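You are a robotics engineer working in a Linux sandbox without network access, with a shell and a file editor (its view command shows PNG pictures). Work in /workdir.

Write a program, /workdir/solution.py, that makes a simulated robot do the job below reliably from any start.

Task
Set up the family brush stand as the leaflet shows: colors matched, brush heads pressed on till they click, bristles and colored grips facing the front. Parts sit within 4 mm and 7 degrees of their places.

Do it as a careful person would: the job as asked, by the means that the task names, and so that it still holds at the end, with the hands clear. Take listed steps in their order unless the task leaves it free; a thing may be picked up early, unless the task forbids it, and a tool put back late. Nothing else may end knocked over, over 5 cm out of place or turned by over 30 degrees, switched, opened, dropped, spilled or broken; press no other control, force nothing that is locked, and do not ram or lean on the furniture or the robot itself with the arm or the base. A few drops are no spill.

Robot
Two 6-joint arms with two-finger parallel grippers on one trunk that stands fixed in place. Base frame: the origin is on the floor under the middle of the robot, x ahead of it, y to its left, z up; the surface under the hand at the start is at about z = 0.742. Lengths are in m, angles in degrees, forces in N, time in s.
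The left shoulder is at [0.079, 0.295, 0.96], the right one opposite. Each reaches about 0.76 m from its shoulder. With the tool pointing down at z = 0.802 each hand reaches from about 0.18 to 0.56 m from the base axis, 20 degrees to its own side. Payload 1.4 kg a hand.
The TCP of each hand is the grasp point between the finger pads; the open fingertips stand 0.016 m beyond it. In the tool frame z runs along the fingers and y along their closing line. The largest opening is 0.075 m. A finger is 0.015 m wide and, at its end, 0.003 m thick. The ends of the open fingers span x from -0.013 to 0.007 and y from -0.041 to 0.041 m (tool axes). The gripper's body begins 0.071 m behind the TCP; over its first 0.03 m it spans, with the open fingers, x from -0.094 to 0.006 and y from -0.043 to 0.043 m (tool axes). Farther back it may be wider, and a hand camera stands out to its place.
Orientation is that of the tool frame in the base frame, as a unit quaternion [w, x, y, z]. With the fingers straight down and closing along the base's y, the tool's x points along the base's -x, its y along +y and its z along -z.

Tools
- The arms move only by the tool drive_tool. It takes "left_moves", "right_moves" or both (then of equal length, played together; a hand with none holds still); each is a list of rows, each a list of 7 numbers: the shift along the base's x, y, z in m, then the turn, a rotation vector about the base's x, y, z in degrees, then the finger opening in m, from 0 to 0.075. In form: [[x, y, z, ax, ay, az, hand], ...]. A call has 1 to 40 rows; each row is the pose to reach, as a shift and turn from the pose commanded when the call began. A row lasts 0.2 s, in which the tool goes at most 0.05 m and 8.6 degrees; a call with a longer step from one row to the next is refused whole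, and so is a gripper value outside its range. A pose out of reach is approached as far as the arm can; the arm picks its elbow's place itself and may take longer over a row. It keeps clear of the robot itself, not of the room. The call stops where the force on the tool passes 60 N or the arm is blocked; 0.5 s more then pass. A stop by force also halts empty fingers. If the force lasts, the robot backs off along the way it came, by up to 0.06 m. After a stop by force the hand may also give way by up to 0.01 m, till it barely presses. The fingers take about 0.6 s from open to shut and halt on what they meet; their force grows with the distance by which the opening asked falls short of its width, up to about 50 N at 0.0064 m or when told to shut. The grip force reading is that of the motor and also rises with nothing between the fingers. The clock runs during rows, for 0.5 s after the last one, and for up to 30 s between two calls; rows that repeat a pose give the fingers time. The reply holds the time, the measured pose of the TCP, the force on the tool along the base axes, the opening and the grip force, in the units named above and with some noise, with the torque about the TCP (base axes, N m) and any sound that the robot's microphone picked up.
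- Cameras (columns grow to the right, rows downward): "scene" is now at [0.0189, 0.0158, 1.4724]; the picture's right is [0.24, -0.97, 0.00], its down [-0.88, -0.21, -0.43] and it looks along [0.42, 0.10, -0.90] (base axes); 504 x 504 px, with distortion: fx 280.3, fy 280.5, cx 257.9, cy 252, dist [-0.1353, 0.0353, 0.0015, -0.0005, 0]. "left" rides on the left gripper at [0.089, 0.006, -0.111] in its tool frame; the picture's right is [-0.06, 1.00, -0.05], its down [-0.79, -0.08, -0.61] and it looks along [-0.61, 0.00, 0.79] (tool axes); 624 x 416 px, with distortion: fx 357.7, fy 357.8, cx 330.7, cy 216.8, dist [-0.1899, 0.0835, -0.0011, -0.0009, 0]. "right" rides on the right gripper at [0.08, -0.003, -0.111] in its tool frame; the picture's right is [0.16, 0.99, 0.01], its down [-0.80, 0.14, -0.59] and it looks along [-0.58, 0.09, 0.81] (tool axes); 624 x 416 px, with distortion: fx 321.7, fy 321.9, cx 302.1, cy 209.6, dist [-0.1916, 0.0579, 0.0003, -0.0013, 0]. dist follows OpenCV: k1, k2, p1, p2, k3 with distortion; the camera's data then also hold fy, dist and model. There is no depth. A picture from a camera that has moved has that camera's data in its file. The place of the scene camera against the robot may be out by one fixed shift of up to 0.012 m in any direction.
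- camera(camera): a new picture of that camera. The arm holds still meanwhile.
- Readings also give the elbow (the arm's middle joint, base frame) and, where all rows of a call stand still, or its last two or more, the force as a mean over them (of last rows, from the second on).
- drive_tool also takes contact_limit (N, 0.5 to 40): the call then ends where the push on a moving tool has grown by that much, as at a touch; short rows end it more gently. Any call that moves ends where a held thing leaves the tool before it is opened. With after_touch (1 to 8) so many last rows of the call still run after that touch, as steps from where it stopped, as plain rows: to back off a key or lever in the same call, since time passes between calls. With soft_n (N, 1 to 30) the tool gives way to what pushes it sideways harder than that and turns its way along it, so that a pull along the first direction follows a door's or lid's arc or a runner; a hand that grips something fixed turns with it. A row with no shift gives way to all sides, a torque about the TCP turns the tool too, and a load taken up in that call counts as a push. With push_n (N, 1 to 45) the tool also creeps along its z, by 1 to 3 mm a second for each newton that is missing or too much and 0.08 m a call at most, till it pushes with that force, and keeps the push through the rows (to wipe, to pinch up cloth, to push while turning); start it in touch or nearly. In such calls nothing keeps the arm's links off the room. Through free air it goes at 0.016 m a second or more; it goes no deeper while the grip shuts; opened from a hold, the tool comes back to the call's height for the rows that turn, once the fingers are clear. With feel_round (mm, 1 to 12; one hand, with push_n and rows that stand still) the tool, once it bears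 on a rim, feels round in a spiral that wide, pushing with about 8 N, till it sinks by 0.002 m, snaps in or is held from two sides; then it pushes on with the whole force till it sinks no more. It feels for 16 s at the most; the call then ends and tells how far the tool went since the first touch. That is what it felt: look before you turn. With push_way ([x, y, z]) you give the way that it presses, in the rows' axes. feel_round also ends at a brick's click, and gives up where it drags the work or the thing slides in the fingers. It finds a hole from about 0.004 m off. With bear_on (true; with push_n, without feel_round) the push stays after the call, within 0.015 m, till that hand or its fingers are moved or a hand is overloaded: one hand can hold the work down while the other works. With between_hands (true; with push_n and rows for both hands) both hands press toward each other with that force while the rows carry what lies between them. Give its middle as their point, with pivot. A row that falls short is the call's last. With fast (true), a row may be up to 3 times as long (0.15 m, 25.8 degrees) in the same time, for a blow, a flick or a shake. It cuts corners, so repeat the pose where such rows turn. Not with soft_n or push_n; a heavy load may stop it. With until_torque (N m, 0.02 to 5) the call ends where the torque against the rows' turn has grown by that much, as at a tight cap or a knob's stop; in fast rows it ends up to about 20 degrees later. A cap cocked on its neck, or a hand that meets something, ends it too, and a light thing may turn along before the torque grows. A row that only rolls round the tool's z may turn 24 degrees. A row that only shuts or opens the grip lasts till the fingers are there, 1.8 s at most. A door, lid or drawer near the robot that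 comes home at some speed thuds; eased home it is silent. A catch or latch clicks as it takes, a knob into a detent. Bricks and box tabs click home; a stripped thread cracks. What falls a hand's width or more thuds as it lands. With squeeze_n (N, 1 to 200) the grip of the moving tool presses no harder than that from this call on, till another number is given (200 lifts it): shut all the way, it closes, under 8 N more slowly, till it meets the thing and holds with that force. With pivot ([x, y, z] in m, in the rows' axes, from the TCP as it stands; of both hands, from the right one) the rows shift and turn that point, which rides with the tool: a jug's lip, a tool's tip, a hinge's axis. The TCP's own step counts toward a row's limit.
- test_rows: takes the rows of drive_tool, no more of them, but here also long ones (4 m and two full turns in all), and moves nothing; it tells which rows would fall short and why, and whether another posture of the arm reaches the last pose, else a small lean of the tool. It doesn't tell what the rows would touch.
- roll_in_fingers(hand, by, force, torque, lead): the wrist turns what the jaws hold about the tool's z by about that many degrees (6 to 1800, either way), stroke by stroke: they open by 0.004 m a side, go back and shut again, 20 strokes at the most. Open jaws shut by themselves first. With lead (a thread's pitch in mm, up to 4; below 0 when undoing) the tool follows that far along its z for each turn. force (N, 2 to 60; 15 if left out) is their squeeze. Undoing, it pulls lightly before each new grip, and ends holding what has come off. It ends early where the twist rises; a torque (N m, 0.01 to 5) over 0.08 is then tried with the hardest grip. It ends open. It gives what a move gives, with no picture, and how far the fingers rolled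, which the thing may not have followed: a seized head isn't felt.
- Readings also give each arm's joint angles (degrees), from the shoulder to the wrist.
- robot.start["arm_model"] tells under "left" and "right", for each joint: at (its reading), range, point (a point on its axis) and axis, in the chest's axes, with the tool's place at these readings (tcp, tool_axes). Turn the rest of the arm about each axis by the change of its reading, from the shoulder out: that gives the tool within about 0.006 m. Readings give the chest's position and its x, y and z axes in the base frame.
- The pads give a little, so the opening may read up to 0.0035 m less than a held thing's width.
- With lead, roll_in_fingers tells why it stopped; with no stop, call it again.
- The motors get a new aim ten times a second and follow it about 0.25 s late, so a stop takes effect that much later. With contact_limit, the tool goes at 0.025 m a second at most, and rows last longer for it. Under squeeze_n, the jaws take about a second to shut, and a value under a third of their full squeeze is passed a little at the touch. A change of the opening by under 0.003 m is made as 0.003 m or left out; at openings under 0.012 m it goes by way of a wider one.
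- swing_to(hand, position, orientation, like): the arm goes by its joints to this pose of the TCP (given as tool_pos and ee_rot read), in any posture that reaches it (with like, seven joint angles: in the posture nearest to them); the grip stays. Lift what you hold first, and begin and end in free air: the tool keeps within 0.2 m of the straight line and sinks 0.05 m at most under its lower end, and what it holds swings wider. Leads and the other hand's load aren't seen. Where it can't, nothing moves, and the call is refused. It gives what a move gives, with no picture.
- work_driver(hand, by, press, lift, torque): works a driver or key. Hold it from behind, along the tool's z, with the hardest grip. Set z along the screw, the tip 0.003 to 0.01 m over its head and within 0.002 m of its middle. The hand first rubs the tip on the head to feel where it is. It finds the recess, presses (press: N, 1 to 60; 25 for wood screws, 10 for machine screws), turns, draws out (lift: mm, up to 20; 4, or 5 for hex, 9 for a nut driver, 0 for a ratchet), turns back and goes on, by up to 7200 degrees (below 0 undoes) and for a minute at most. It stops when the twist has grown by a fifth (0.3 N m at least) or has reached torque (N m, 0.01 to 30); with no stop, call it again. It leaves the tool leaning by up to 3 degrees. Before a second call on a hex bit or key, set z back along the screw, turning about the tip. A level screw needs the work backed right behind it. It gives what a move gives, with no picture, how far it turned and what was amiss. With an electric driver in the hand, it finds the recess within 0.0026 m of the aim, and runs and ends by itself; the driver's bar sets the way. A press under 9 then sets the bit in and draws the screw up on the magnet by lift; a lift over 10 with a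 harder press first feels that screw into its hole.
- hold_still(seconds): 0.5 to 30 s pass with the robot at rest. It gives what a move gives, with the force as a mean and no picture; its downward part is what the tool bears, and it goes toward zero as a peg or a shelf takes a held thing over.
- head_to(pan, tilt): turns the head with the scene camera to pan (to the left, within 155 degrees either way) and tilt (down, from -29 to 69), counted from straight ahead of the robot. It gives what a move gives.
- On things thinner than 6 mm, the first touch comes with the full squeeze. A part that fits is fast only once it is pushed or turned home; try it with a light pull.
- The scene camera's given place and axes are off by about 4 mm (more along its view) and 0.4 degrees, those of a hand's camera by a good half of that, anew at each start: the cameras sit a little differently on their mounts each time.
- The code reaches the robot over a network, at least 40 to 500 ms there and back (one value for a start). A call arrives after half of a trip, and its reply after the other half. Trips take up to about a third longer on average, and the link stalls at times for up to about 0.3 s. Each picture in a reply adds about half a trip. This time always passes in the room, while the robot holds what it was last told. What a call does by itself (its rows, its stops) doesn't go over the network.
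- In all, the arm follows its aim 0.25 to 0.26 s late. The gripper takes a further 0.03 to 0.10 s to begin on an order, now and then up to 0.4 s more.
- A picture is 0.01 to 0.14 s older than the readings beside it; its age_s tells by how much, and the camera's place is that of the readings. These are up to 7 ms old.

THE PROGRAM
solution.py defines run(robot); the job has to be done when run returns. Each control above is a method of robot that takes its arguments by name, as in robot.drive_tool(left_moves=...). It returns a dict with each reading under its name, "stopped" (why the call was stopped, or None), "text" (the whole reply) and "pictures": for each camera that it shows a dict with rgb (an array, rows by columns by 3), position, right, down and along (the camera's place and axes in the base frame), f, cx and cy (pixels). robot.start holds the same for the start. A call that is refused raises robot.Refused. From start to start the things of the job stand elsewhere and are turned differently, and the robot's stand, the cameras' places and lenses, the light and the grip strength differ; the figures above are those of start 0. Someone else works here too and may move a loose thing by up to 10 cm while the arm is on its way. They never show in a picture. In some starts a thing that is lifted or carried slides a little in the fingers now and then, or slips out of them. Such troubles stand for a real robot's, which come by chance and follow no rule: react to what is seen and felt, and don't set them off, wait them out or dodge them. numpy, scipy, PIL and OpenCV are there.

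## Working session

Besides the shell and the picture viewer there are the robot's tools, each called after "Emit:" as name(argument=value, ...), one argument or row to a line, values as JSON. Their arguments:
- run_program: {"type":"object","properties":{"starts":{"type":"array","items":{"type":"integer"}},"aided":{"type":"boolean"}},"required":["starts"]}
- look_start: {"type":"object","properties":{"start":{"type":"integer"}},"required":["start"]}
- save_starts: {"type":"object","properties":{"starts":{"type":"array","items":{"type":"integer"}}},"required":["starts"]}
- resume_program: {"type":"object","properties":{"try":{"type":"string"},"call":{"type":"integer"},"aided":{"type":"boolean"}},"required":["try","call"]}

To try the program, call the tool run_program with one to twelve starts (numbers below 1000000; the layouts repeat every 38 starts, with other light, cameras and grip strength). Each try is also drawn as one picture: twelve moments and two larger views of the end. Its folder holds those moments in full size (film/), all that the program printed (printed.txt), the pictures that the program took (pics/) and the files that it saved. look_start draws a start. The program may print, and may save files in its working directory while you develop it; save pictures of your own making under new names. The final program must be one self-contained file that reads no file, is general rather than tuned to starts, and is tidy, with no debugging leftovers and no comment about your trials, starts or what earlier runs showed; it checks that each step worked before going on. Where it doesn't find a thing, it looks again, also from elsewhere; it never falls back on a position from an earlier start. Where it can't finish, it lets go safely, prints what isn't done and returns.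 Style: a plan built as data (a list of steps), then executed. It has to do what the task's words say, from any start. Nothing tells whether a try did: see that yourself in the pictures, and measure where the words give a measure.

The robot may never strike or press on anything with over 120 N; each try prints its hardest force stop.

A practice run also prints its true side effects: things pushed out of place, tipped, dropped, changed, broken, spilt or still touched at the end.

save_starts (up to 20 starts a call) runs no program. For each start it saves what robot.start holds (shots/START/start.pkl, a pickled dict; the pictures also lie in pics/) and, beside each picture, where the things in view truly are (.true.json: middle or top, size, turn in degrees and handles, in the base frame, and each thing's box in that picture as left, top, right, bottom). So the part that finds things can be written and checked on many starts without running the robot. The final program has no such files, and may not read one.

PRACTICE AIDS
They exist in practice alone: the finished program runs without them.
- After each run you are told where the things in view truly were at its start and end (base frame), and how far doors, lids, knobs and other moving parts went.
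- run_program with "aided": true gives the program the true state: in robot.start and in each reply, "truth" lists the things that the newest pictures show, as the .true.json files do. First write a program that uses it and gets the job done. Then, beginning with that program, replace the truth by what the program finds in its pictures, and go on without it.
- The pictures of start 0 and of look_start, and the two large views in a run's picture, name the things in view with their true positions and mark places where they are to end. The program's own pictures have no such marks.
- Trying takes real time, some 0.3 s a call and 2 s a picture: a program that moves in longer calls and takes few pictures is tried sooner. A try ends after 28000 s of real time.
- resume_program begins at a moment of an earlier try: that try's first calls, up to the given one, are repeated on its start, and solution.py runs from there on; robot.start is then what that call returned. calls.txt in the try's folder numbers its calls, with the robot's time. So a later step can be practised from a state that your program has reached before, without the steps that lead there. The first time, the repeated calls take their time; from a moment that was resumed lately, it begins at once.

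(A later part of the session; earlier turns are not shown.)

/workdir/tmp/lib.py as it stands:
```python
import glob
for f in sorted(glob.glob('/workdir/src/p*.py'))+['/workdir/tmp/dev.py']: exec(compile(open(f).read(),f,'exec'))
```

```bash
cd /workdir; cat src/p5_filter.py; cat tmp/dev.py; cat mk.sh mkx.sh
```

```text
# ---------------------------------------------------------------- estimation

class Filter:
    """A Kalman filter over everything that is not known exactly."""

    def __init__(self):
        self.x, self.P = np.zeros(0), np.zeros((0, 0))

    def add(self, sigmas, means=0.0):
        slots = len(self.x) + np.arange(len(sigmas))
        self.x, self.P = np.pad(self.x, (0, len(slots))), np.pad(self.P, (0, len(slots)))
        self.x[slots] = means
        self.loosen(slots, sigmas)
        return slots

    def loosen(self, slots, sigmas):
        self.P[slots, slots] += np.square(sigmas)

    def fade(self, slots, sigmas, keep=0.0):
        """Keeps only that share of what is known about the slots."""
        self.x[slots] *= keep
        self.P[slots] *= keep
        self.P[:, slots] *= keep
        self.loosen(slots, np.multiply(sigmas, np.sqrt(1 - keep ** 2)))

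    def pick(self, slots, weights=None):
        rows = np.zeros((len(slots) if weights is None else len(weights), len(self.x)))
        rows[:, slots] = np.eye(len(slots)) if weights is None else weights
        return rows

    def recast(self, slots, rows):
        """Lets the slots stand for the error of rows @ x from now on."""
        mapping = np.eye(len(self.x))
        mapping[slots] = rows
        self.x[slots], self.P = 0, mapping @ self.P @ mapping.T

    def covariance(self, rows):
        return rows @ self.P @ rows.T

    def update(self, rows, information, pull):
        """Takes in a measurement of rows @ x, given as its information matrix and vector."""
        link = self.P @ rows.T
        gain = link @ np.linalg.inv(np.eye(len(rows)) + information @ rows @ link)
        self.x = self.x + gain @ pull
        self.P = self.P - gain @ information @ link.T
        self.P = (self.P + self.P.T) / 2

    def tell(self, rows, errors, sigmas):
        weights = 1 / np.square(sigmas)
        self.update(rows, np.diag(weights), weights * errors)


class Thing:
    """A thing of the job. Its pose is kept against its holder: a hand, another thing, or none."""

    def __init__(self, state, kind, colour=None):
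        self.state, self.kind, self.colour = state, kind, colour
        self.name, self.slots = ' '.join(filter(None, (colour, kind))), state.add(np.zeros(6))
        self.set_shape(shape(kind, colour))
        self.base, self.holder, self.known, self.seen, self.missed = None, None, False, 0, 0
        self.votes, self.readings = np.zeros(len(ROUND)), 0

    def set_shape(self, solids):
        self.solids, self.bodies = solids, [solid for solid in solids if isinstance(solid, Solid)]
        corners = np.vstack([carry(solid.at, [solid.low, solid.high]) for solid in self.bodies])
        self.radius, self.height = np.abs(corners[:, :2]).max(), corners[:, 2].max()

    def put(self, frame, sigmas):
        self.base, self.holder, self.known, self.seen, self.missed = frame, None, True, 0, 0
        self.votes, self.readings = 0 * self.votes, 0
        self.state.fade(self.slots, sigmas)

    def in_hand(self):
        return isinstance(self.holder, Arm)

    def seated(self):
        return isinstance(self.holder, Thing)

    def located(self):
        return self.known and (not self.seated() or self.holder.located())

    def pass_to(self, holder):
        """From now on the thing moves with this holder."""
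        frame, rows = self.pose(), self.rows()
        if holder:
            origin = holder.pose()
            rows = both(origin).T @ (rows - lever(frame[:3, 3] - origin[:3, 3]) @ holder.rows())
            frame = inverse(origin) @ frame
        self.state.recast(self.slots, rows)
        if self.in_hand():
            self.holder.held = None
        self.base, self.holder = frame, holder
        if self.in_hand():
            holder.held = self

    def local(self):
        return nudge(self.base, self.state.x[self.slots])

    def pose(self):
        return self.holder.pose() @ self.local() if self.holder else self.local()

    def rows(self):
        """How the pose changes with the filter's state."""
        if not self.holder:
            return self.state.pick(self.slots)
        tool = self.holder.pose()
        return (self.state.pick(self.slots, both(tool))
                + lever(tool[:3, :3] @ self.local()[:3, 3]) @ self.holder.rows())

    def place(self):
        return self.pose()[:3, 3]

    def middle(self):
        return carry(self.pose(), self.height / 2 * UP)

    def turn_row(self):
        return self.pose()[:3, 2] @ self.rows()[None, 3:]

    def doubt(self):
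        """How uncertain the thing's turn about its own axis is."""
        return np.sqrt(self.state.covariance(self.turn_row())[0, 0])

    def loosen(self, sigmas):
        """Allows for a move of that size along and about its holder's axes."""
        self.state.loosen(self.slots, sigmas)

    def face(self, angle, sigma):
        """Turns the thing's frame about its axis, and forgets what was known of its turn."""
        self.base = self.base @ turn(2, angle)
        axis = np.r_[0, 0, 0, 100 * self.local()[:3, 2]]
        self.state.P[np.ix_(self.slots, self.slots)] += np.outer(axis, axis)
        self.state.tell(self.turn_row(), [0], [sigma])


class Camera:
    """A camera on a hand, or the scene camera if arm is None."""

    def __init__(self, state, name, data, arm=None):
        self.state, self.name, self.arm = state, name, arm
        given = Picture(data, self).given
        self.mount = inverse(arm.read) @ given if arm else given
        self.floor = np.array([5e-4, 5e-4, 4e-3, 0.15, 0.15, 0.15]) * (1 if arm else 3)
        self.slots = state.add([1.8, 1.8, 2.4, 0.2, 0.2, 0.2] if arm else [8, 8, 8, 0.6, 0.6, 0.6])
        self.shake = [0.15, 0.15, 0.15, 0.04, 0.04, 0.04] if arm else [1, 1, 1, 0.1, 0.1, 0.1]
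        self.jitter, self.finger_views = state.add(self.shake), 0

    def receive(self, data):
        picture = Picture(data, self)
        self.state.fade(self.jitter, self.shake)
        if self.arm:
            self.arm.note(picture.given @ inverse(self.mount))
        else:
            self.mount = picture.given
        return picture

    def block_fingers(self, picture):
        for corners in self.finger_pieces():
            pixels = picture.project(carry(inverse(self.local()), corners))
            cv2.fillConvexPoly(picture.blocked, cv2.convexHull(np.round(pixels).astype(np.int32)), 1)
        picture.blocked, picture.maps = cv2.dilate(picture.blocked, np.ones((5, 5))), {}

    def finger_pieces(self):
        half = self.arm.gap / 2
        for side in (1, -1):
            for piece in zip(FINGER, FINGER[1:]):
                yield np.array([(x, side * (half + y), z) for z, back, thick in piece
                                for x in (FINGER_FRONT, back) for y in (0, thick)])
        yield np.array([(x, y, z) for x in (8, -90) for y in (-half - 24, half + 24, 42, -42) for z in (-69, -95)])

    def local(self):
        return nudge(self.mount, self.state.x[self.slots])

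    def pose(self):
        frame = self.arm.pose() @ self.local() if self.arm else self.local()
        return frame @ nudge(np.eye(4), self.state.x[self.jitter])

    def rows(self):
        shaken = self.state.pick(self.jitter, both(self.pose()))
        if not self.arm:
            return shaken + self.state.pick(self.slots)
        tool = self.arm.pose()
        return (shaken + self.state.pick(self.slots, both(tool))
                + lever(tool[:3, :3] @ self.local()[:3, 3]) @ self.arm.rows())

    def view(self, thing):
        """The thing's pose in this camera's frame, and how it changes with the filter's state."""
        eye, frame = self.pose(), thing.pose()
        return inverse(eye) @ frame, both(eye).T @ (thing.rows() - lever(frame[:3, 3] - eye[:3, 3]) @ self.rows())


class Match:
    """The fit of a thing's outline to a picture, starting from a view with a covariance.

    least is the merit that a good fit needs, or a pair of them: after a narrow and after a wide search.
    """

    def __init__(self, picture, solids, view, covariance, screens, least):
        self.start, self.view, self.good = view, view, False
        self.quality = self.surprise = self.score = self.share = self.merit = 0.0
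        outline = Outline(picture, solids, view, screens)
        self.count = len(outline)
        if self.count < 14:
            return
        distance = norm(view[:3, 3])
        floor = picture.camera.floor * np.r_[[distance] * 3, 1, 1, 1]
        swell = np.hypot(0.2, 0.06 * picture.focal[0] / distance)
        twist = outline.search(view, covariance + np.diag(floor ** 2))
        least = np.interp(outline.spread, [1.5, 5], np.broadcast_to(least, 2))
        for reach in (3, 2, 1.5):
            if reach > 1.5:
                outline = Outline(picture, solids, nudge(view, twist), screens)
            if len(outline) < 14:
                return
            pixels, normals, slopes = outline.lay(nudge(view, twist))
            offsets, found = picture.edges(pixels, normals, reach)
            wanted = offsets + slopes @ twist
            for _ in range(4):
                errors = wanted - slopes @ twist
                weights = found / (1 + (errors / (0.3 * reach)) ** 2) ** 1.5 / (0.1 + 0.002 * len(outline))
                # All edges of one outline may lie a little too far out or in together.
                common = slopes.T @ weights / (weights.sum() + 1 / swell ** 2)
                information = slopes.T @ (weights[:, None] * (slopes - common))
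                softening = np.linalg.inv(np.eye(6) + information * floor ** 2)
                self.information = softening @ information
                self.pull = softening @ (slopes - common).T @ (weights * wanted)
                scaled = np.linalg.solve(np.eye(6) + self.information @ covariance, self.pull)
                twist = covariance @ scaled + floor ** 2 * scaled
        self.view, self.surprise, self.count = nudge(view, twist), twist @ scaled, len(outline)
        self.quality = np.mean(found & (np.abs(wanted - slopes @ twist) < 0.7))
        self.score = outline.scores(self.view, np.zeros((1, 6)), 0)[0]
        self.outline, self.share, self.merit = outline, len(outline) / outline.whole, self.score + self.quality
        self.good = bool(self.quality > 0.42 and self.merit > least and self.surprise < 30)


import sys, pickle, time, traceback
np.set_printoptions(precision=2, suppress=True, linewidth=220)
class Spy:
    def __init__(s, robot):
        s.r=robot; s.start=dict(robot.start); s.now=[]; s.t=0
        if len(s.start.get('pictures',{}))<3: s.start['pictures']=pickle.load(open('/workdir/shots/0/start.pkl','rb'))['pictures']
        s.Refused=robot.Refused; s.log=[('start',{},robot.start)]; s.keep(robot.start); s.last=None
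    def keep(s,o):
        s.now=o.get('truth',[]); s.t=o.get('time_s',s.t)
    def __getattr__(s,name):
        def call(**kw):
            o=s.last=getattr(s.r,name)(**kw); s.log.append((name,kw,{**o,'pictures':list(o.get('pictures',()))})); s.keep(o)
            for l in o['text'].splitlines():
                if any(k in l.lower() for k in('sound','click','thud','heard','slip','microphone')): print('   ##',len(s.log)-1,l[:200])
            if o.get('stopped'): print('   ## stopped',len(s.log)-1,o['stopped'])
            return o
        return call
    def dump(s): pickle.dump(s.log,open('calls.pkl','wb'))
KIND={'stand':'stand','tray':'tray','handle':'handle','head':'head','ring':'ring','saucer':'saucer','cup':'cup','box':'floss'}
def true_of(t,truth):
    c=[x for x in truth if 'size' in x and KIND.get(x['name'].split()[-1])==t.kind and (not t.colour or x['name'].startswith(t.colour))]
    return min(c,key=lambda x:norm(true_pose(x)[:3,3]-t.place())) if c and t.base is not None else None
def nearest(w,t,truth):
    x=true_of(t,truth)
    return np.r_[t.middle()-true_pose(x)[:3,3]-(x['foot_top_z'][1]-x['foot_top_z'][0])*500*UP,wrap(yaw(t.pose())-x['yaw'],SYMMETRY[t.kind]) if t.kind in SYMMETRY else 0] if x else None
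def true_pose(t):
    k=KIND.get(t['name'].split()[-1]); T=pose(np.r_[t['centre'][:2],t['foot_top_z'][0]]*1000)@turn(2,t['yaw'])
    return T@shift(0,1.5) if k=='head' else T
def from_truth(w,truth,noise=3):
    for t in truth:
        k=KIND.get(t['name'].split()[-1])
        if not k or 'size' not in t: continue
        c=t['name'].split()[0]; th=w.add(k,c if c in COLOURS else None); T=true_pose(t); th.true=t
        lv=0.03 if k in('stand','tray') else 0.2
        th.put(T,[noise,noise,20,lv,lv,2])
        z0=[x for x in truth if 'stand' in x['name']][0]['foot_top_z'][0]
        w.state.x[w.table_slot]=z0*1000
        w.rest(th)
def overlay(w,pic,matches,name=None,S=2):
    im=cv2.resize(pic.rgb[...,::-1].astype(np.uint8),None,fx=S,fy=S,interpolation=cv2.INTER_CUBIC)
    cs,_=cv2.findContours(cv2.resize(pic.blocked,None,fx=S,fy=S).astype(np.uint8),cv2.RETR_LIST,cv2.CHAIN_APPROX_SIMPLE); cv2.drawContours(im,cs,-1,(0,255,255),1)
    for t,m in matches.items():
        if hasattr(m,'outline'):
            for u in m.outline.lay(m.view)[0]: cv2.circle(im,tuple(int(k) for k in ((u+.5)*S-.5)*8),8,(255,0,255) if m.good else (0,0,255),-1,cv2.LINE_AA,3)
    if pic.camera.arm: im=im[::-1,::-1].copy()
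    if name: cv2.putText(im,name,(5,25),0,0.8,(0,255,255),2); cv2.imwrite(name+'.jpg',im,[1,80])
    return im
def brief(ms): return ' '.join(f"{t.name.replace(' ','')}{'' if m.good else '!'}({m.count},{m.quality:.2f},{m.score:.2f},{m.surprise:.0f})" for t,m in ms.items())
def fmt(v): return '['+' '.join(f'{x:.1f}' for x in v)+']' if v is not None else '-'
Plain=Worker
class Debug(Plain):
    def __init__(s,robot):
        global K; K=s
        sys.stdout=open('out.txt','w',buffering=1); s.spy=Spy(robot); s.focus=[]; s.seat=None; s.seen={}; super().__init__(s.spy); w=s.world
        shoot,find,widely=w.shoot,w.find,w.match_widely
        def shoot2(cam):
            snap=snapshot(w,s); p=shoot(cam); pickle.dump((snap,s.spy.last['pictures'][cam.name],cam.name,s.spy.now),open(f's{s.n():03d}.pkl','wb'))
            for x in s.spy.now:
                if 'size' in x and x['name']!='brush head': s.seen[x['name']]=x
                elif 'size' in x: s.seen[tuple(np.round(np.array(x['centre'])*40))]=x
            return p
        def find2(p,t,*a,**k):
            m=find(p,t,*a,**k)
            if m: print('   found',s.n(),t.name,f'{m.merit:.2f}',fmt(t.place()),fmt(nearest(w,t,s.spy.now)))
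            return m
        def widely2(p,t,m,*a):
            r=widely(p,t,m,*a)
            if r is not m and t.kind!='tray': print('    wide',t.name,f'{m.merit:.2f},{m.surprise:.0f}->{r.merit:.2f}',fmt(difference(r.view,r.start)))
            return r
        w.shoot,w.find,w.match_widely=shoot2,find2,widely2
    def n(s): return len(s.spy.log)-1
    def look(s,arm):
        ms=super().look(arm); f=[t for t in s.focus if t.base is not None]
        print('   ',s.n(),arm.side[0],brief({t:m for t,m in ms.items() if t in f or not m.good and m.share>.5 and m.count>30 and t.kind!='tray'}),*[fmt(nearest(s.world,t,s.spy.now)) for t in f],s.rel())
        return ms
    def rel(s):
        if len(s.focus)<2: return ''
        t,b=s.focus; r='est'+fmt(difference(t.pose(),s.seat.pose())); x,y=true_of(t,s.spy.now),true_of(b,s.spy.now)
        if x and y: r+=' true'+fmt(difference(true_pose(x),true_pose(y)@s.seat.offset)[[0,1,2,5]])+f" tilt {x['tilt']},{y['tilt']}"
        return r
    def survey(s):
        super().survey(); print('SURVEY',s.n(),*[f"{t.name.replace(' ','')}{t.seen}{fmt(nearest(s.world,t,list(s.seen.values())))}" for t in s.world.things])
    def grasp(s,t,g):
        s.focus=[t]; print(' grasp',s.n(),t.name,g.arm.side,'pitch',round(np.arccos(-g.tool[2,2])/RAD),'z',round(g.tool[2,3]),'q',fmt(g.arm.solve(t.pose()@g.tool)),f'doubt {t.doubt():.1f}'); super().grasp(t,g)
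        print('   gap',round(g.arm.gap,1),'in hand',fmt(difference(inverse(t.local()),g.tool)))
    def insert(s,t,seat):
        s.focus=[t,seat.bearer]; s.seat=seat; print(' insert',s.n(),t.name,f'ending {yaw(seat.offset):.0f},{tilt(seat.offset):.0f}'); return super().insert(t,seat)
    def sink(s,t,seat,h,*a,**k):
        r=super().sink(t,seat,h,*a,**k)
        if not r: print('  BLOCKED',s.n(),t.name,f'{seat.height(t):.1f} for {h}')
        return r
    def twist(s,t,a): print(' twist',s.n(),t.name,round(a,1)); return super().twist(t,a)
    def stand_on(s,t,p): print(' stand_on',s.n(),t.name,fmt(p[:3,3])); return super().stand_on(t,p)
    def inspect(s,t,*a,**k):
        s.focus=[t]; print('  inspect',t.name,f'doubt {t.doubt():.1f}'); return super().inspect(t,*a,**k)
    def work_on(s,t,seat):
        try: r=super().work_on(t,seat)
        except Trouble as e: print('TROUBLE',s.n(),e,[f.name for f in traceback.extract_tb(e.__traceback__)][1:]); raise
        if r: s.focus=[t,seat.bearer]; s.seat=seat; print('DONE',s.n(),f'{s.spy.t:.0f}s',t.name,s.rel()); s.focus=[]
        return r
Worker=Debug; plain_run=run
def run(robot):
    try:
        if 'SNAP' in globals():
            Worker(robot); load_into(K.world,pickle.load(open('/workdir/runs/'+SNAP+'.pkl','rb'))[0],K)
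        globals().get('experiment',plain_run)(robot)
    except Exception: traceback.print_exc(file=sys.stdout); raise
    finally: K.spy.dump()

def plain(o): return {k:(v.copy() if isinstance(v,np.ndarray) else v) for k,v in vars(o).items() if isinstance(v,(np.ndarray,int,float,str,bool,np.number,np.bool_)) or v is None}
def snapshot(w,k=None):
    d=dict(state=plain(w.state),w=plain(w),ov=plain(w.overview),arms={s:(plain(a),plain(a.camera)) for s,a in w.arms.items()},things=[(plain(t),t.holder and (t.holder.side if isinstance(t.holder,Arm) else w.things.index(t.holder)),len(t.solids)) for t in w.things])
    if k: d['seats']={w.things.index(t):(w.things.index(s.bearer),s.offset) for t,s in k.seats.items()}; d['parked']=[a.side for a in k.parked]; g=k.last_grasp; d['grasp']=g and (g.arm.side,g.tool,g.width,g.back)
    return d
def load_into(w,d,k=None):
    for p,h,*n in d['things']:
        t=w.add(p['kind'],p['colour']); t.known=True; vars(t).update({k:v for k,v in p.items() if k not in('radius','height')})
        if t.kind=='tray' and n and n[0]>1: t.set_shape(fittings('handle' if n[0]==4 else 'head')+shape('tray',None))
    vars(w.state).update(d['state']); vars(w).update(d['w']); vars(w.overview).update(d['ov'])
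    for s,(a,c) in d['arms'].items(): vars(w.arms[s]).update(a); vars(w.arms[s].camera).update(c)
    for t,(p,h,*_) in zip(w.things,d['things']):
        if h in w.arms: t.holder=w.arms[h]; t.holder.held=t
        elif h is not None: t.holder=w.things[h]
    if k:
        k.seats={w.things[t]:Seat(w.things[b],o) for t,(b,o) in d['seats'].items()}; k.parked={w.arms[s] for s in d['parked']}; g=d['grasp']; k.last_grasp=g and Grasp(w.arms[g[0]],*g[1:])
#!/bin/bash
cd /workdir; cat src/p*.py tmp/dev.py "$@" > solution.py; python3 -m py_compile solution.py
#!/bin/sh
# mkx.sh run/sNNN experiment.py
cd /workdir; ./mk.sh; echo "SNAP='$1'" >> solution.py; cat $2 >> solution.py; python3 -m py_compile solution.py && echo ok
```

```bash
cd /workdir; cat tmp/ed.py; echo ----; cat tmp/ev.py; echo ----; cat tmp/calls.py; echo ----; cat tmp/x0.py; echo ---; cat tmp/x1.py; echo ----; cat tmp/zoom.py; ls runs | tail -30; df -h . | tail -1
```

```text
import glob
def F(k): return glob.glob(f'/workdir/src/p{k}_*.py')[0] if not str(k).endswith('.py') else '/workdir/'+k
def sub(k,a,b):
    f=F(k); s=open(f).read(); assert s.count(a)==1,(f,a,s.count(a)); open(f,'w').write(s.replace(a,b))
def between(k,a,b,new):
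    f=F(k); s=open(f).read(); assert s.count(a)==1,(f,a,s.count(a)); i=s.index(a); j=s.index(b,i+1) if b else len(s); open(f,'w').write(s[:i]+new+s[j:])
----
# ev.py run... : events from out.txt merged with unintended true moves
import sys,pickle,re,glob,numpy as np
for d in sorted(sum([glob.glob('/workdir/runs/'+a) for a in sys.argv[1:]],[])):
    print('==',d[14:]); L=pickle.load(open(d+'/calls.pkl','rb')); last={}; ev=[]
    for n,(name,kw,o) in enumerate(L):
        for t in o.get('truth',[]) if name in('camera','start') else []:
            if 'size' in t and t['name'].split()[-1] in('stand','tray'):
                v=np.r_[np.array(t['centre'][:2])*1000,t['yaw']]; k=t['name'].split()[-2]
                if k in last and np.abs(v-last[k][1]).max()>2.5: ev.append((n,f"MOVED {k} {last[k][0]}-{n} {np.round(v-last[k][1])}")); last[k]=[n,v]
                last.setdefault(k,[n,v])[0]=n
    n=0; done=[]
    for l in open(d+'/out.txt'):
        m=re.search(r'^\s*(?:[a-zA-Z_#]+ )*(\d+) ',l)
        if m and not l.lstrip().startswith(('wide','gap','inspect')): n=int(m.group(1))
        if l.startswith('DONE'): ev.append((n,'D:'+''.join(x[0] for x in l.split(' est')[0].split()[3:])+str(n)))
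        elif re.search('TROUBLE|BLOCKED|##|Stopped|Error|may not',l): ev.append((n,re.sub(r"[\[\]']|work_on, |advance, ",'',l.strip().replace("'",''))[:110]))
    out=[]
    for _,e in sorted(ev,key=lambda x:x[0]):
        if not out or out[-1]!=e: out.append(e)
    print(' | '.join(out[:int(__import__('os').environ.get('N',34))]))
----
# calls.py run a b [name...]
from replay import *
L=pickle.load(open(glob.glob('/workdir/runs/'+sys.argv[1])[-1]+'/calls.pkl','rb'))
for n in range(int(sys.argv[2]),int(sys.argv[3])+1):
    name,kw,o=L[n]; s='left' if 'left_moves' in kw or kw.get('camera',kw.get('hand'))=='left' else 'right'; line=f'{n} {name[:3]}'
    if s+'_tool_pos' in o:
        r=kw.get(s+'_moves',[[0]*7]); line+=f" {len(r)} {fmt(np.array(r[-1][:3])*1000)} p{fmt(np.array(o[s+'_tool_pos'])*1000)} F{np.round(o[s+'_force']).astype(int)} g{o[s+'_finger_gap']*1000:.1f}"
    tp=np.array(o.get(s+'_tool_pos',[0,0,0])) if s+'_tool_pos' in o else tp if 'tp' in dir() else np.zeros(3)
    for k in sys.argv[4:]:
        c=[t for t in o.get('truth',[]) if k in t['name'] and 'size' in t and ('tray' in k)==('tray' in t['name'])]
        if c and name=='camera':
            t=min(c,key=lambda t:norm(t['centre']-tp)); line+=f" {k}{np.round(np.r_[t['centre'][:2],t['foot_top_z'][0]]*1000).astype(int)} y{t['yaw']:.0f} t{t['tilt']}"
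    print(line,*[l[:40] for l in o['text'].splitlines() if l.startswith('heard')],(o.get('stopped') or '')[:70])
----
def setup():
    global a,s,R,head,seat,home
    a=K.last_grasp.arm; s=a.side; R=K.spy; head=a.held; seat=Seat(min(K.world.named('handle'),key=lambda t:norm(t.place()-head.place())),shift(z=COLLAR)); K.watch(head); home=seat.pose()@inverse(head.local()); a.grip(0,200)
def tell(pic=False):
    o=a.reply; print(o['time_s'],fmt(np.array(o[s+'_tool_pos'])*1000),fmt(a.command-a.q),o[s+'_force'],o.get(s+'_mean force'),o['stopped'],[l for l in o['text'].splitlines() if l.startswith('heard')])
    if pic: R.camera(camera=s); print('   ',[(t['name'][:9],t['centre'][:2],t['foot_top_z'][0],t['tilt'],t['yaw']) for t in R.now if 'size' in t and t['centre'][2]>.8 and 'ring' not in t['name'] and norm(np.array(t['centre'][:2])-o[s+'_tool_pos'][:2])<.035])
def ramp_(fs,**k):
    try: a.send([a.solve(shift(z=h)@home)+a.bias+a.pressing(f) for f,h in fs],**k)
    except Trouble as e: print(e,R.log[-2][2].get(s+'_mean force'),'heard' in R.log[-2][2]['text'])
    tell(True)
---
def setup():
    global a,s,R,head,seat,home
    a=K.last_grasp.arm; s=a.side; R=K.spy; head=a.held; seat=Seat(min(K.world.named('handle'),key=lambda t:norm(t.place()-head.place())),shift(z=COLLAR)); K.watch(head); home=seat.pose()@inverse(head.local()); a.grip(0,200)
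def tell(pic=False):
    o=a.reply; print(o['time_s'],fmt(np.array(o[s+'_tool_pos'])*1000),fmt(a.command-a.q),o[s+'_force'],o.get(s+'_mean force'),o['stopped'],[l for l in o['text'].splitlines() if l.startswith('heard')])
    if pic: R.camera(camera=s); print('   ',[(t['name'][:9],t['centre'][:2],t['foot_top_z'][0],t['tilt'],t['yaw']) for t in R.now if 'size' in t and t['centre'][2]>.8 and 'ring' not in t['name'] and norm(np.array(t['centre'][:2])-o[s+'_tool_pos'][:2])<.035])
def ramp_(fs,**k):
    try: a.send([a.solve(shift(z=h)@home)+a.bias+a.pressing(f) for f,h in fs],**k)
    except Trouble as e: print(e,R.log[-2][2].get(s+'_mean force'),'heard' in R.log[-2][2]['text'])
    tell(True)
def experiment(robot):
    setup()
    ramp_([(3,12),(6,10),(9,8),(12,4),(14,2),(16,2),(16,2),(16,2)])
    ramp_([(f,2) for f in (*range(18,51,2),*range(46,10,-4))])
    ramp_([(f,0) for f in (12,8,4,1,1,1)])
----
from replay import *
# zoom.py run:n:name[:z[:half]] ... -> tmp/a.png: raw and overlay crops round a thing
ims=[]; cols=int(sys.argv[1]); S=int(sys.argv[2])
for a in sys.argv[3:]:
    r,n,name,*m=a.split(':'); d=glob.glob('/workdir/runs/'+r+'*')[-1]; w,p=restore(f'{d}/s{int(n):03d}.pkl'); ms=w.study(p)
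    o=np.array([float(x) for x in m[0].split(',')]) if m else None; best=None
    for t in w.located():
        if t.name.replace(' ','')==name:
            c=carry(p.camera.view(t)[0],o if o is not None else [0,0,t.height/2]); u=p.project(c)
            if best is None or norm(u-p.size/2)<best[0]: best=(norm(u-p.size/2),u,c,t)
    _,u,c,t=best; half=(float(m[1]) if len(m)>1 else 1.2*max(t.radius,t.height/2))*p.focal[0]/c[2]; k=S/2/half
    M=np.array([[-k,0,S/2+k*u[0]],[0,-k,S/2+k*u[1]]]); raw=cv2.warpAffine(p.rgb[...,::-1].astype(np.uint8),M,(S,S),flags=cv2.INTER_CUBIC); im=raw.copy()
    for x,mm in ms.items():
        if hasattr(mm,'outline'):
            for v in mm.outline.lay(mm.view)[0]: cv2.circle(im,tuple(int(z) for z in (M@np.r_[v,1])*8),8,(255,0,255) if mm.good else (0,0,255),-1,cv2.LINE_AA,3)
    cv2.putText(raw,f'{r[-7:]}:{n}',(3,14),0,.45,(0,255,255),1); ims.append(np.vstack([raw,im]))
while len(ims)%cols: ims.append(0*ims[0])
cv2.imwrite('/workdir/tmp/a.png',np.vstack([np.hstack(ims[r:r+cols]) for r in range(0,len(ims),cols)]))
021_start20
022_start0
022_start9
023_start0
023_start9
024_start0
024_start13
024_start2
024_start26
024_start3
024_start9
025_start0
025_start1
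025_start13
025_start2
025_start26
025_start4
025_start5
025_start6
026_start0
026_start1
026_start13
026_start2
026_start26
026_start37
026_start4
026_start6
027_start4
028_start4
029_start4
/dev/vda        252G  7.6G   74G  10% /
```

```bash
cd /workdir; ./mk.sh; N=26 python3 tmp/ev.py '026_start4' '026_start1' '026_start37' '026_start6'
```

```text
== 026_start1
D:f68 | D:s98 | D:c129 | D:gh174 | MOVED brush 239-243 [15.  1. -6.] | D:bh329 | MOVED handle 339-341 [-3. -2.  0.] | D:ph369 | BLOCKED 395 pink ring 7.9 for 0 | D:pr412 | BLOCKED 445 blue ring 6.3 for 0 | D:br457 | MOVED head 464-472 [ 5. -2.  2.] | BLOCKED 523 green ring 7.0 for 0 | D:gr550 | D:ph581 | D:bh585 | D:gh589 | MOVED head 605-607 [-4.  0.  1.] | ## 628 heard: snap | ## stopped 628 stopped in row 4 (left hand): the arm was blocked; the commanded pose is now the measured one | TROUBLE 629 the left arm was stopped: stopped in row 4 (left hand): the arm was blocked; the commanded pose is | BLOCKED 662 head 77.8 for -0.5 | MOVED brush 652-666 [ 24. -10. -10.] | TROUBLE 680 neither hand can bring the head to its place plan_carry | BLOCKED 736 head 2.7 for -0.5
== 026_start37
D:f114 | D:s136 | D:c180 | D:ph248 | MOVED handle 258-260 [-6. -1.  1.] | D:bh383 | MOVED handle 398-400 [-4.  2.  0.] | D:gh456 | MOVED head 462-468 [-1.  3.  0.] | D:pr499 | D:br529 | TROUBLE 542 the fingers missed the green ring grasp, grasp | MOVED head 535-546 [-7. -2. -2.] | TROUBLE 548 the green ring is not where it was grasp, grasp, confirm | BLOCKED 581 green ring 6.3 for 0 | D:gr595 | D:ph633 | D:bh637 | D:gh672 | ## 730 heard: snap | D:h736 | MOVED head 746-748 [ 3. -2. -1.] | ## 777 heard: snap | D:h783 | ## 816 heard: snap | D:h822
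== 026_start4
D:f77 | D:s126 | D:c159 | BLOCKED 198 pink handle 16.0 for 11 | BLOCKED 212 pink handle 16.1 for 11 | BLOCKED 243 pink handle 15.7 for 11 | BLOCKED 274 pink handle 15.9 for 11 | D:ph358 | D:bh443 | D:gh517 | D:pr594 | BLOCKED 692 blue ring 5.4 for 0 | D:br711 | D:gr754 | D:ph759 | D:bh763 | D:gh767 | ## stopped 854 stopped in row 4 (left hand): the arm was blocked; the commanded pose is now the measured one | TROUBLE 855 the left arm was stopped: stopped in row 4 (left hand): the arm was blocked; the commanded pose is | ## stopped 893 stopped in row 17 (left hand): the arm was blocked (forearm on something outside); the commande | Stopped because it found no way there; nothing moved. Not done: heads pressed on, bristles to the front; every | MOVED brush 879-896 [ 5.  7. -5.]
== 026_start6
D:f75 | D:s100 | D:c143 | BLOCKED 186 green handle 17.1 for 11 | BLOCKED 218 green handle 10.8 for 0 | BLOCKED 248 green handle 10.8 for 0 | D:gh297 | D:bh338 | D:ph375 | D:gr419 | D:br451 | D:pr487 | D:ph491 | D:bh495 | D:gh499 | ## 541 heard: snap | D:h547 | MOVED head 559-567 [ 0. -3. -1.] | MOVED head 567-569 [-3.  3.  1.] | ## 597 heard: snap | ## stopped 597 stopped in row 3 (left hand): the force on the tool passed its limit at 60 N (the readings are  | TROUBLE 598 the left arm was stopped: stopped in row 3 (left hand): the force on the tool passed its limit at  | ## 602 heard: thud | ## stopped 602 stopped in row 35 (left hand): the held thing left the tool; the commanded pose is now the meas | MOVED brush 601-607 [120.  25. -14.] | MOVED head 633-635 [ 2. -6.  1.]
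```

```bash
cd /workdir; awk '/DONE 159/,/DONE 358/' runs/026_start4/out.txt | cut -c1-230 | head -120
```

```text
DONE 159 263s cup est[-2.6 0.5 -0.0 0.1 0.0 67.1] true[-2.0 0.0 0.3 85.0] tilt 0,0
 grasp 159 pink handle left pitch 55 z 102 q [0.8 17.1 136.2 -32.5 87.2 -4.7] doubt 0.4
    161 l pinkhandle(233,0.72,0.60,8) [-5.0 0.4 7.0 -0.5] 
    163 l pinkhandle(255,0.75,0.64,1) [-5.0 0.5 6.9 -0.4] 
    165 l pinkhandle(274,0.84,0.65,1) [-5.0 0.5 6.9 -0.3] 
    wide stand 1.77,1->2.04 [-3.6 -1.7 5.8 -0.1 -0.0 0.1]
    173 l pinkhandle(191,0.85,0.55,2) [-5.3 0.9 6.7 0.4] 
   gap 27.0 in hand [-0.5 0.6 0.2 -0.4 0.5 -0.9]
    175 l pinkhandle(192,0.80,0.54,0) [-5.8 0.8 6.8 0.8] 
 insert 175 pink handle ending -128,0
    177 l pinkhandle!(193,0.65,0.47,1) [-5.6 0.5 7.1 0.8] [-0.9 -2.7 6.8 0.5] est[-5.7 0.7 29.3 0.9 0.8 -0.2] true[0.4 -2.9 29.0 -0.5] tilt 1,0
    179 l pinkhandle!(193,0.62,0.47,1) [-5.2 0.9 6.6 1.0] [-0.9 -2.7 6.8 0.5] est[-2.9 0.2 19.8 0.3 0.5 -0.0] true[2.4 -2.9 20.0 -0.5] tilt 0,0
    188 l pinkhandle(192,0.67,0.49,1) [-4.6 2.6 6.9 1.2] [-0.9 -2.7 6.8 0.5] est[0.6 -0.5 21.0 0.0 -0.1 0.1] true[4.4 -4.9 21.0 -0.5] tilt 1,0
    196 l pinkhandle(192,0.66,0.51,0) [-3.9 3.1 6.6 1.2] [-0.9 -2.7 6.8 0.5] est[0.0 0.4 19.8 0.3 0.1 0.2] true[3.4 -4.9 20.0 -0.5] tilt 0,0
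  BLOCKED 198 pink handle 16.0 for 11
    200 l pinkhandle(194,0.69,0.46,0) [-4.4 2.1 7.5 1.3] [-0.9 -2.7 6.8 0.5] est[-1.0 1.5 19.6 0.4 0.4 0.3] true[3.4 -2.9 19.0 -0.5] tilt 0,0
    209 l pinkhandle(194,0.74,0.54,0) [-4.6 2.0 6.8 1.9] [-0.9 -2.7 6.8 0.5] est[0.1 0.3 19.9 0.3 0.2 -0.1] true[4.4 -3.9 20.0 -1.5] tilt 0,0
    212 l pinkhandle(193,0.74,0.53,0) [-5.3 2.3 4.5 2.1] [-0.9 -2.7 6.8 0.5] est[3.7 -2.3 16.1 -0.4 -0.6 0.0] true[7.4 -5.9 18.0 -1.5] tilt 1,0
  BLOCKED 212 pink handle 16.1 for 11
    214 l pinkhandle(193,0.73,0.55,0) [-4.2 1.7 6.8 2.1] [-0.9 -2.7 6.8 0.5] est[1.8 -0.3 24.5 0.1 0.1 0.1] true[5.4 -3.9 24.0 -1.5] tilt 0,0
    223 l pinkhandle(194,0.74,0.52,0) [-4.3 2.8 6.6 2.3] [-0.9 -2.7 6.8 0.5] est[2.2 -0.2 18.7 0.1 0.3 0.2] true[6.4 -4.9 19.0 -1.5] tilt 0,0
    232 l pinkhandle(194,0.74,0.54,1) [-4.3 2.9 6.8 2.4] [-0.9 -2.7 6.8 0.5] est[2.3 -0.0 18.9 0.1 0.3 0.3] true[6.4 -4.9 19.0 -1.5] tilt 0,0
    243 l pinkhandle(193,0.74,0.55,1) [-5.2 1.5 4.6 2.4] [-0.9 -2.7 6.8 0.5] est[4.0 -2.9 15.7 -0.2 -0.1 0.3] true[8.4 -5.9 18.0 -1.5] tilt 1,0
  BLOCKED 243 pink handle 15.7 for 11
    245 l pinkhandle(191,0.73,0.57,1) [-4.1 1.8 7.3 2.5] [-0.9 -2.7 6.8 0.5] est[5.0 -1.9 19.0 -0.4 -0.7 0.5] true[7.4 -4.9 18.0 -1.5] tilt 1,0
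    254 l pinkhandle(192,0.74,0.55,1) [-4.5 3.3 6.8 2.4] [-0.9 -2.7 6.8 0.5] est[3.2 -0.1 18.4 -1.6 0.3 0.3] true[7.4 -2.9 18.0 -1.5] tilt 2,0
    263 l pinkhandle(190,0.75,0.53,1) [-3.6 1.9 6.7 2.3] [-0.9 -2.7 6.8 0.5] est[-1.6 1.2 18.4 -1.1 0.7 -0.7] true[2.4 -0.9 18.0 -2.5] tilt 1,0
    274 l pinkhandle(191,0.64,0.59,21) [-4.2 1.2 4.8 1.6] [-0.9 -2.7 6.8 0.5] est[0.6 -0.3 15.9 -1.6 0.2 -0.4] true[4.4 -0.9 17.0 -1.5] tilt 2,0
  BLOCKED 274 pink handle 15.9 for 11
    276 l pinkhandle(194,0.65,0.54,13) [-4.1 0.1 7.2 2.1] [-0.9 -2.7 6.8 0.5] est[-0.6 5.9 20.3 -0.1 0.3 0.1] true[3.4 4.1 19.0 -1.5] tilt 2,0
    279 l pinkhandle(192,0.67,0.58,10) [-4.1 3.0 7.2 1.7] [-0.9 -2.7 6.8 0.5] est[0.3 1.7 20.9 -1.5 0.5 -0.4] true[4.4 -0.9 20.0 -1.5] tilt 3,0
    281 l pinkhandle!(194,0.62,0.49,6) [-4.1 3.5 6.3 1.9] [-0.9 -2.7 6.8 0.5] est[-1.3 5.5 9.5 -1.3 0.9 -0.1] true[3.4 2.1 9.0 -1.5] tilt 3,0
    283 l pinkhandle!(195,0.55,0.39,6) [-5.5 0.3 6.1 1.9] [-0.9 -2.7 6.8 0.5] est[-2.4 3.1 -0.3 -0.1 0.7 -0.2] true[3.4 1.1 0.0 -1.5] tilt 2,0
    287 l pinkhandle!(233,0.64,0.56,4) [-0.7 1.5 7.6 3.0] [-0.9 -2.7 6.8 0.5] est[-1.7 4.3 0.8 -0.1 0.7 -0.1] true[-0.6 1.1 0.0 -2.5] tilt 0,0
  inspect pink handle doubt 1.3
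    289 l pinkhandle(224,0.62,0.62,7) [2.6 -2.4 7.1 3.1] 
 twist 289 pink handle 127.7
 grasp 289 pink handle left pitch 60 z 101 q [17.3 59.5 58.4 5.4 56.2 -25.5] doubt 1.1
    291 l pinkhandle(180,0.76,1.03,8) [-2.7 -2.1 7.0 2.6] 
    293 l pinkhandle(201,0.58,0.84,5) [-3.0 -1.7 7.0 2.6] 
    295 l pinkhandle(223,0.59,0.60,1) [-3.1 -1.5 7.0 2.6] 
    301 l pinkhandle(160,0.73,0.65,4) [-3.1 -0.2 7.0 2.6] 
   gap 27.2 in hand [-0.0 -0.4 -0.1 -0.5 0.7 1.1]
    303 l pinkhandle(162,0.80,0.49,1) [-4.5 -0.1 7.9 2.9] 
    312 l pinkhandle(161,0.83,0.47,1) [-4.9 -1.0 8.0 3.0] 
    321 l pinkhandle(161,0.82,0.45,1) [-3.9 0.9 8.1 3.1] 
    324 l pinkhandle(161,0.82,0.45,0) [-4.2 0.6 8.1 3.2] 
    328 l pinkhandle(198,0.82,0.65,2) [-5.0 -0.3 7.8 3.1] 
 twist 328 pink handle 60.6
 grasp 328 pink handle left pitch 60 z 101 q [17.2 58.3 60.3 4.3 55.8 -26.0] doubt 1.8
    330 l pinkhandle(225,0.89,1.29,5) [-4.5 -0.9 6.9 0.3] 
    332 l pinkhandle(248,0.75,1.26,1) [-4.6 -0.7 6.9 0.2] 
    334 l pinkhandle(285,0.72,1.04,1) [-4.6 -0.7 6.9 0.3] 
    342 l pinkhandle(225,0.75,1.05,4) [-3.5 -0.0 7.2 -0.8] 
   gap 27.2 in hand [0.6 0.5 0.6 -1.2 -0.8 1.5]
    344 l pinkhandle(227,0.86,0.91,1) [-4.9 -1.0 7.9 0.1] 
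    350 l pinkhandle(227,0.88,0.90,0) [-4.1 1.3 7.6 -0.6] 
    352 l pinkhandle(228,0.89,0.91,0) [-4.7 1.0 7.6 -0.7] 
    356 l pinkhandle(248,0.81,1.02,0) [-5.0 -1.3 7.7 -0.4] 
  inspect pink handle doubt 0.8
    358 l pinkhandle(242,0.87,1.29,6) [-3.2 -0.7 7.1 -0.3] 
DONE 358 537s pink handle est[0.3 0.1 -0.0 -0.0 0.1 0.1] true[0.4 1.1 0.0 1.0] tilt 0,0
```

```bash
cd /workdir/tmp; cat full.py; cat replay.py; python3 full.py 2 026_start4:188:254:283:287 && echo ok
```

```text
from replay import *
# full.py COLS run:n ... -> tmp/a.png: whole pictures with overlay
ims=[]; cols=int(sys.argv[1])
for a in sys.argv[2:]:
    r,*ns=a.split(':')
    for n in ns:
        d=glob.glob('/workdir/runs/'+r)[-1]; w,p=restore(f'{d}/s{int(n):03d}.pkl'); im=overlay(w,p,w.study(p),S=1); im=cv2.resize(im,(624,416)); cv2.putText(im,f'{r[-7:]}:{n}',(3,14),0,.5,(0,255,255),1); ims.append(im)
while len(ims)%cols: ims.append(0*ims[0])
cv2.imwrite('/workdir/tmp/a.png',np.vstack([np.hstack(ims[r:r+cols]) for r in range(0,len(ims),cols)]))
exec(open('/workdir/tmp/lib.py').read())
class Fake:
    def __init__(s,L): s.start=L[0][2]
def replay(f,init=True):
    L=pickle.load(open(f,'rb')); w=World(Fake(L)); T={}
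    for _,_,o in L:
        for t in o.get('truth',[]):
            if 'size' in t: T.setdefault((t['name'],)+(tuple(np.round(np.array(t['centre'][:2])*100)) if t['name']=='brush head' else ()),t)
    w.truth=list(T.values())
    if init: from_truth(w,w.truth)
    for n,(name,kw,o) in enumerate(L):
        if name=='drive_tool':
            a=w.arms['left' if 'left_moves' in kw else 'right']; q=a.q; a.listen(o)
            if norm(a.q-q)>2: a.command=a.q+DRAG*np.sign(a.q-q)
        if name=='camera':
            c=kw['camera']; cam=w.overview if c=='scene' else w.arms[c].camera
            yield n,w,w.develop(cam,o['pictures'][c])
START=pickle.load(open('/workdir/shots/0/start.pkl','rb'))
def restore(f):
    d,data,side,truth=pickle.load(open(f,'rb')); w=World(Fake([(0,0,START)])); w.truth=truth
    load_into(w,d)
    return w,w.develop(w.arms[side].camera if side in w.arms else w.overview,data)
if __name__=='__main__':
    for f in sys.argv[1:]:
        for n,w,p in replay(f'/workdir/runs/{f}/calls.pkl'):
            ms=w.study(p); overlay(w,p,ms,f'/workdir/runs/{f}/r{n:03d}')
            if len(sys.argv)==2: print(n,p.camera.name,f'F{p.fm.quality:.2f},{p.fm.surprise:.0f}' if hasattr(p,'fm') else '',brief(ms))
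        for t in w.things: print(t.name,difference(t.pose(),true_pose(t.true)),end='; ')
        print([w.state.x[a.camera.slots] for a in w.arms.values()])
ok
```

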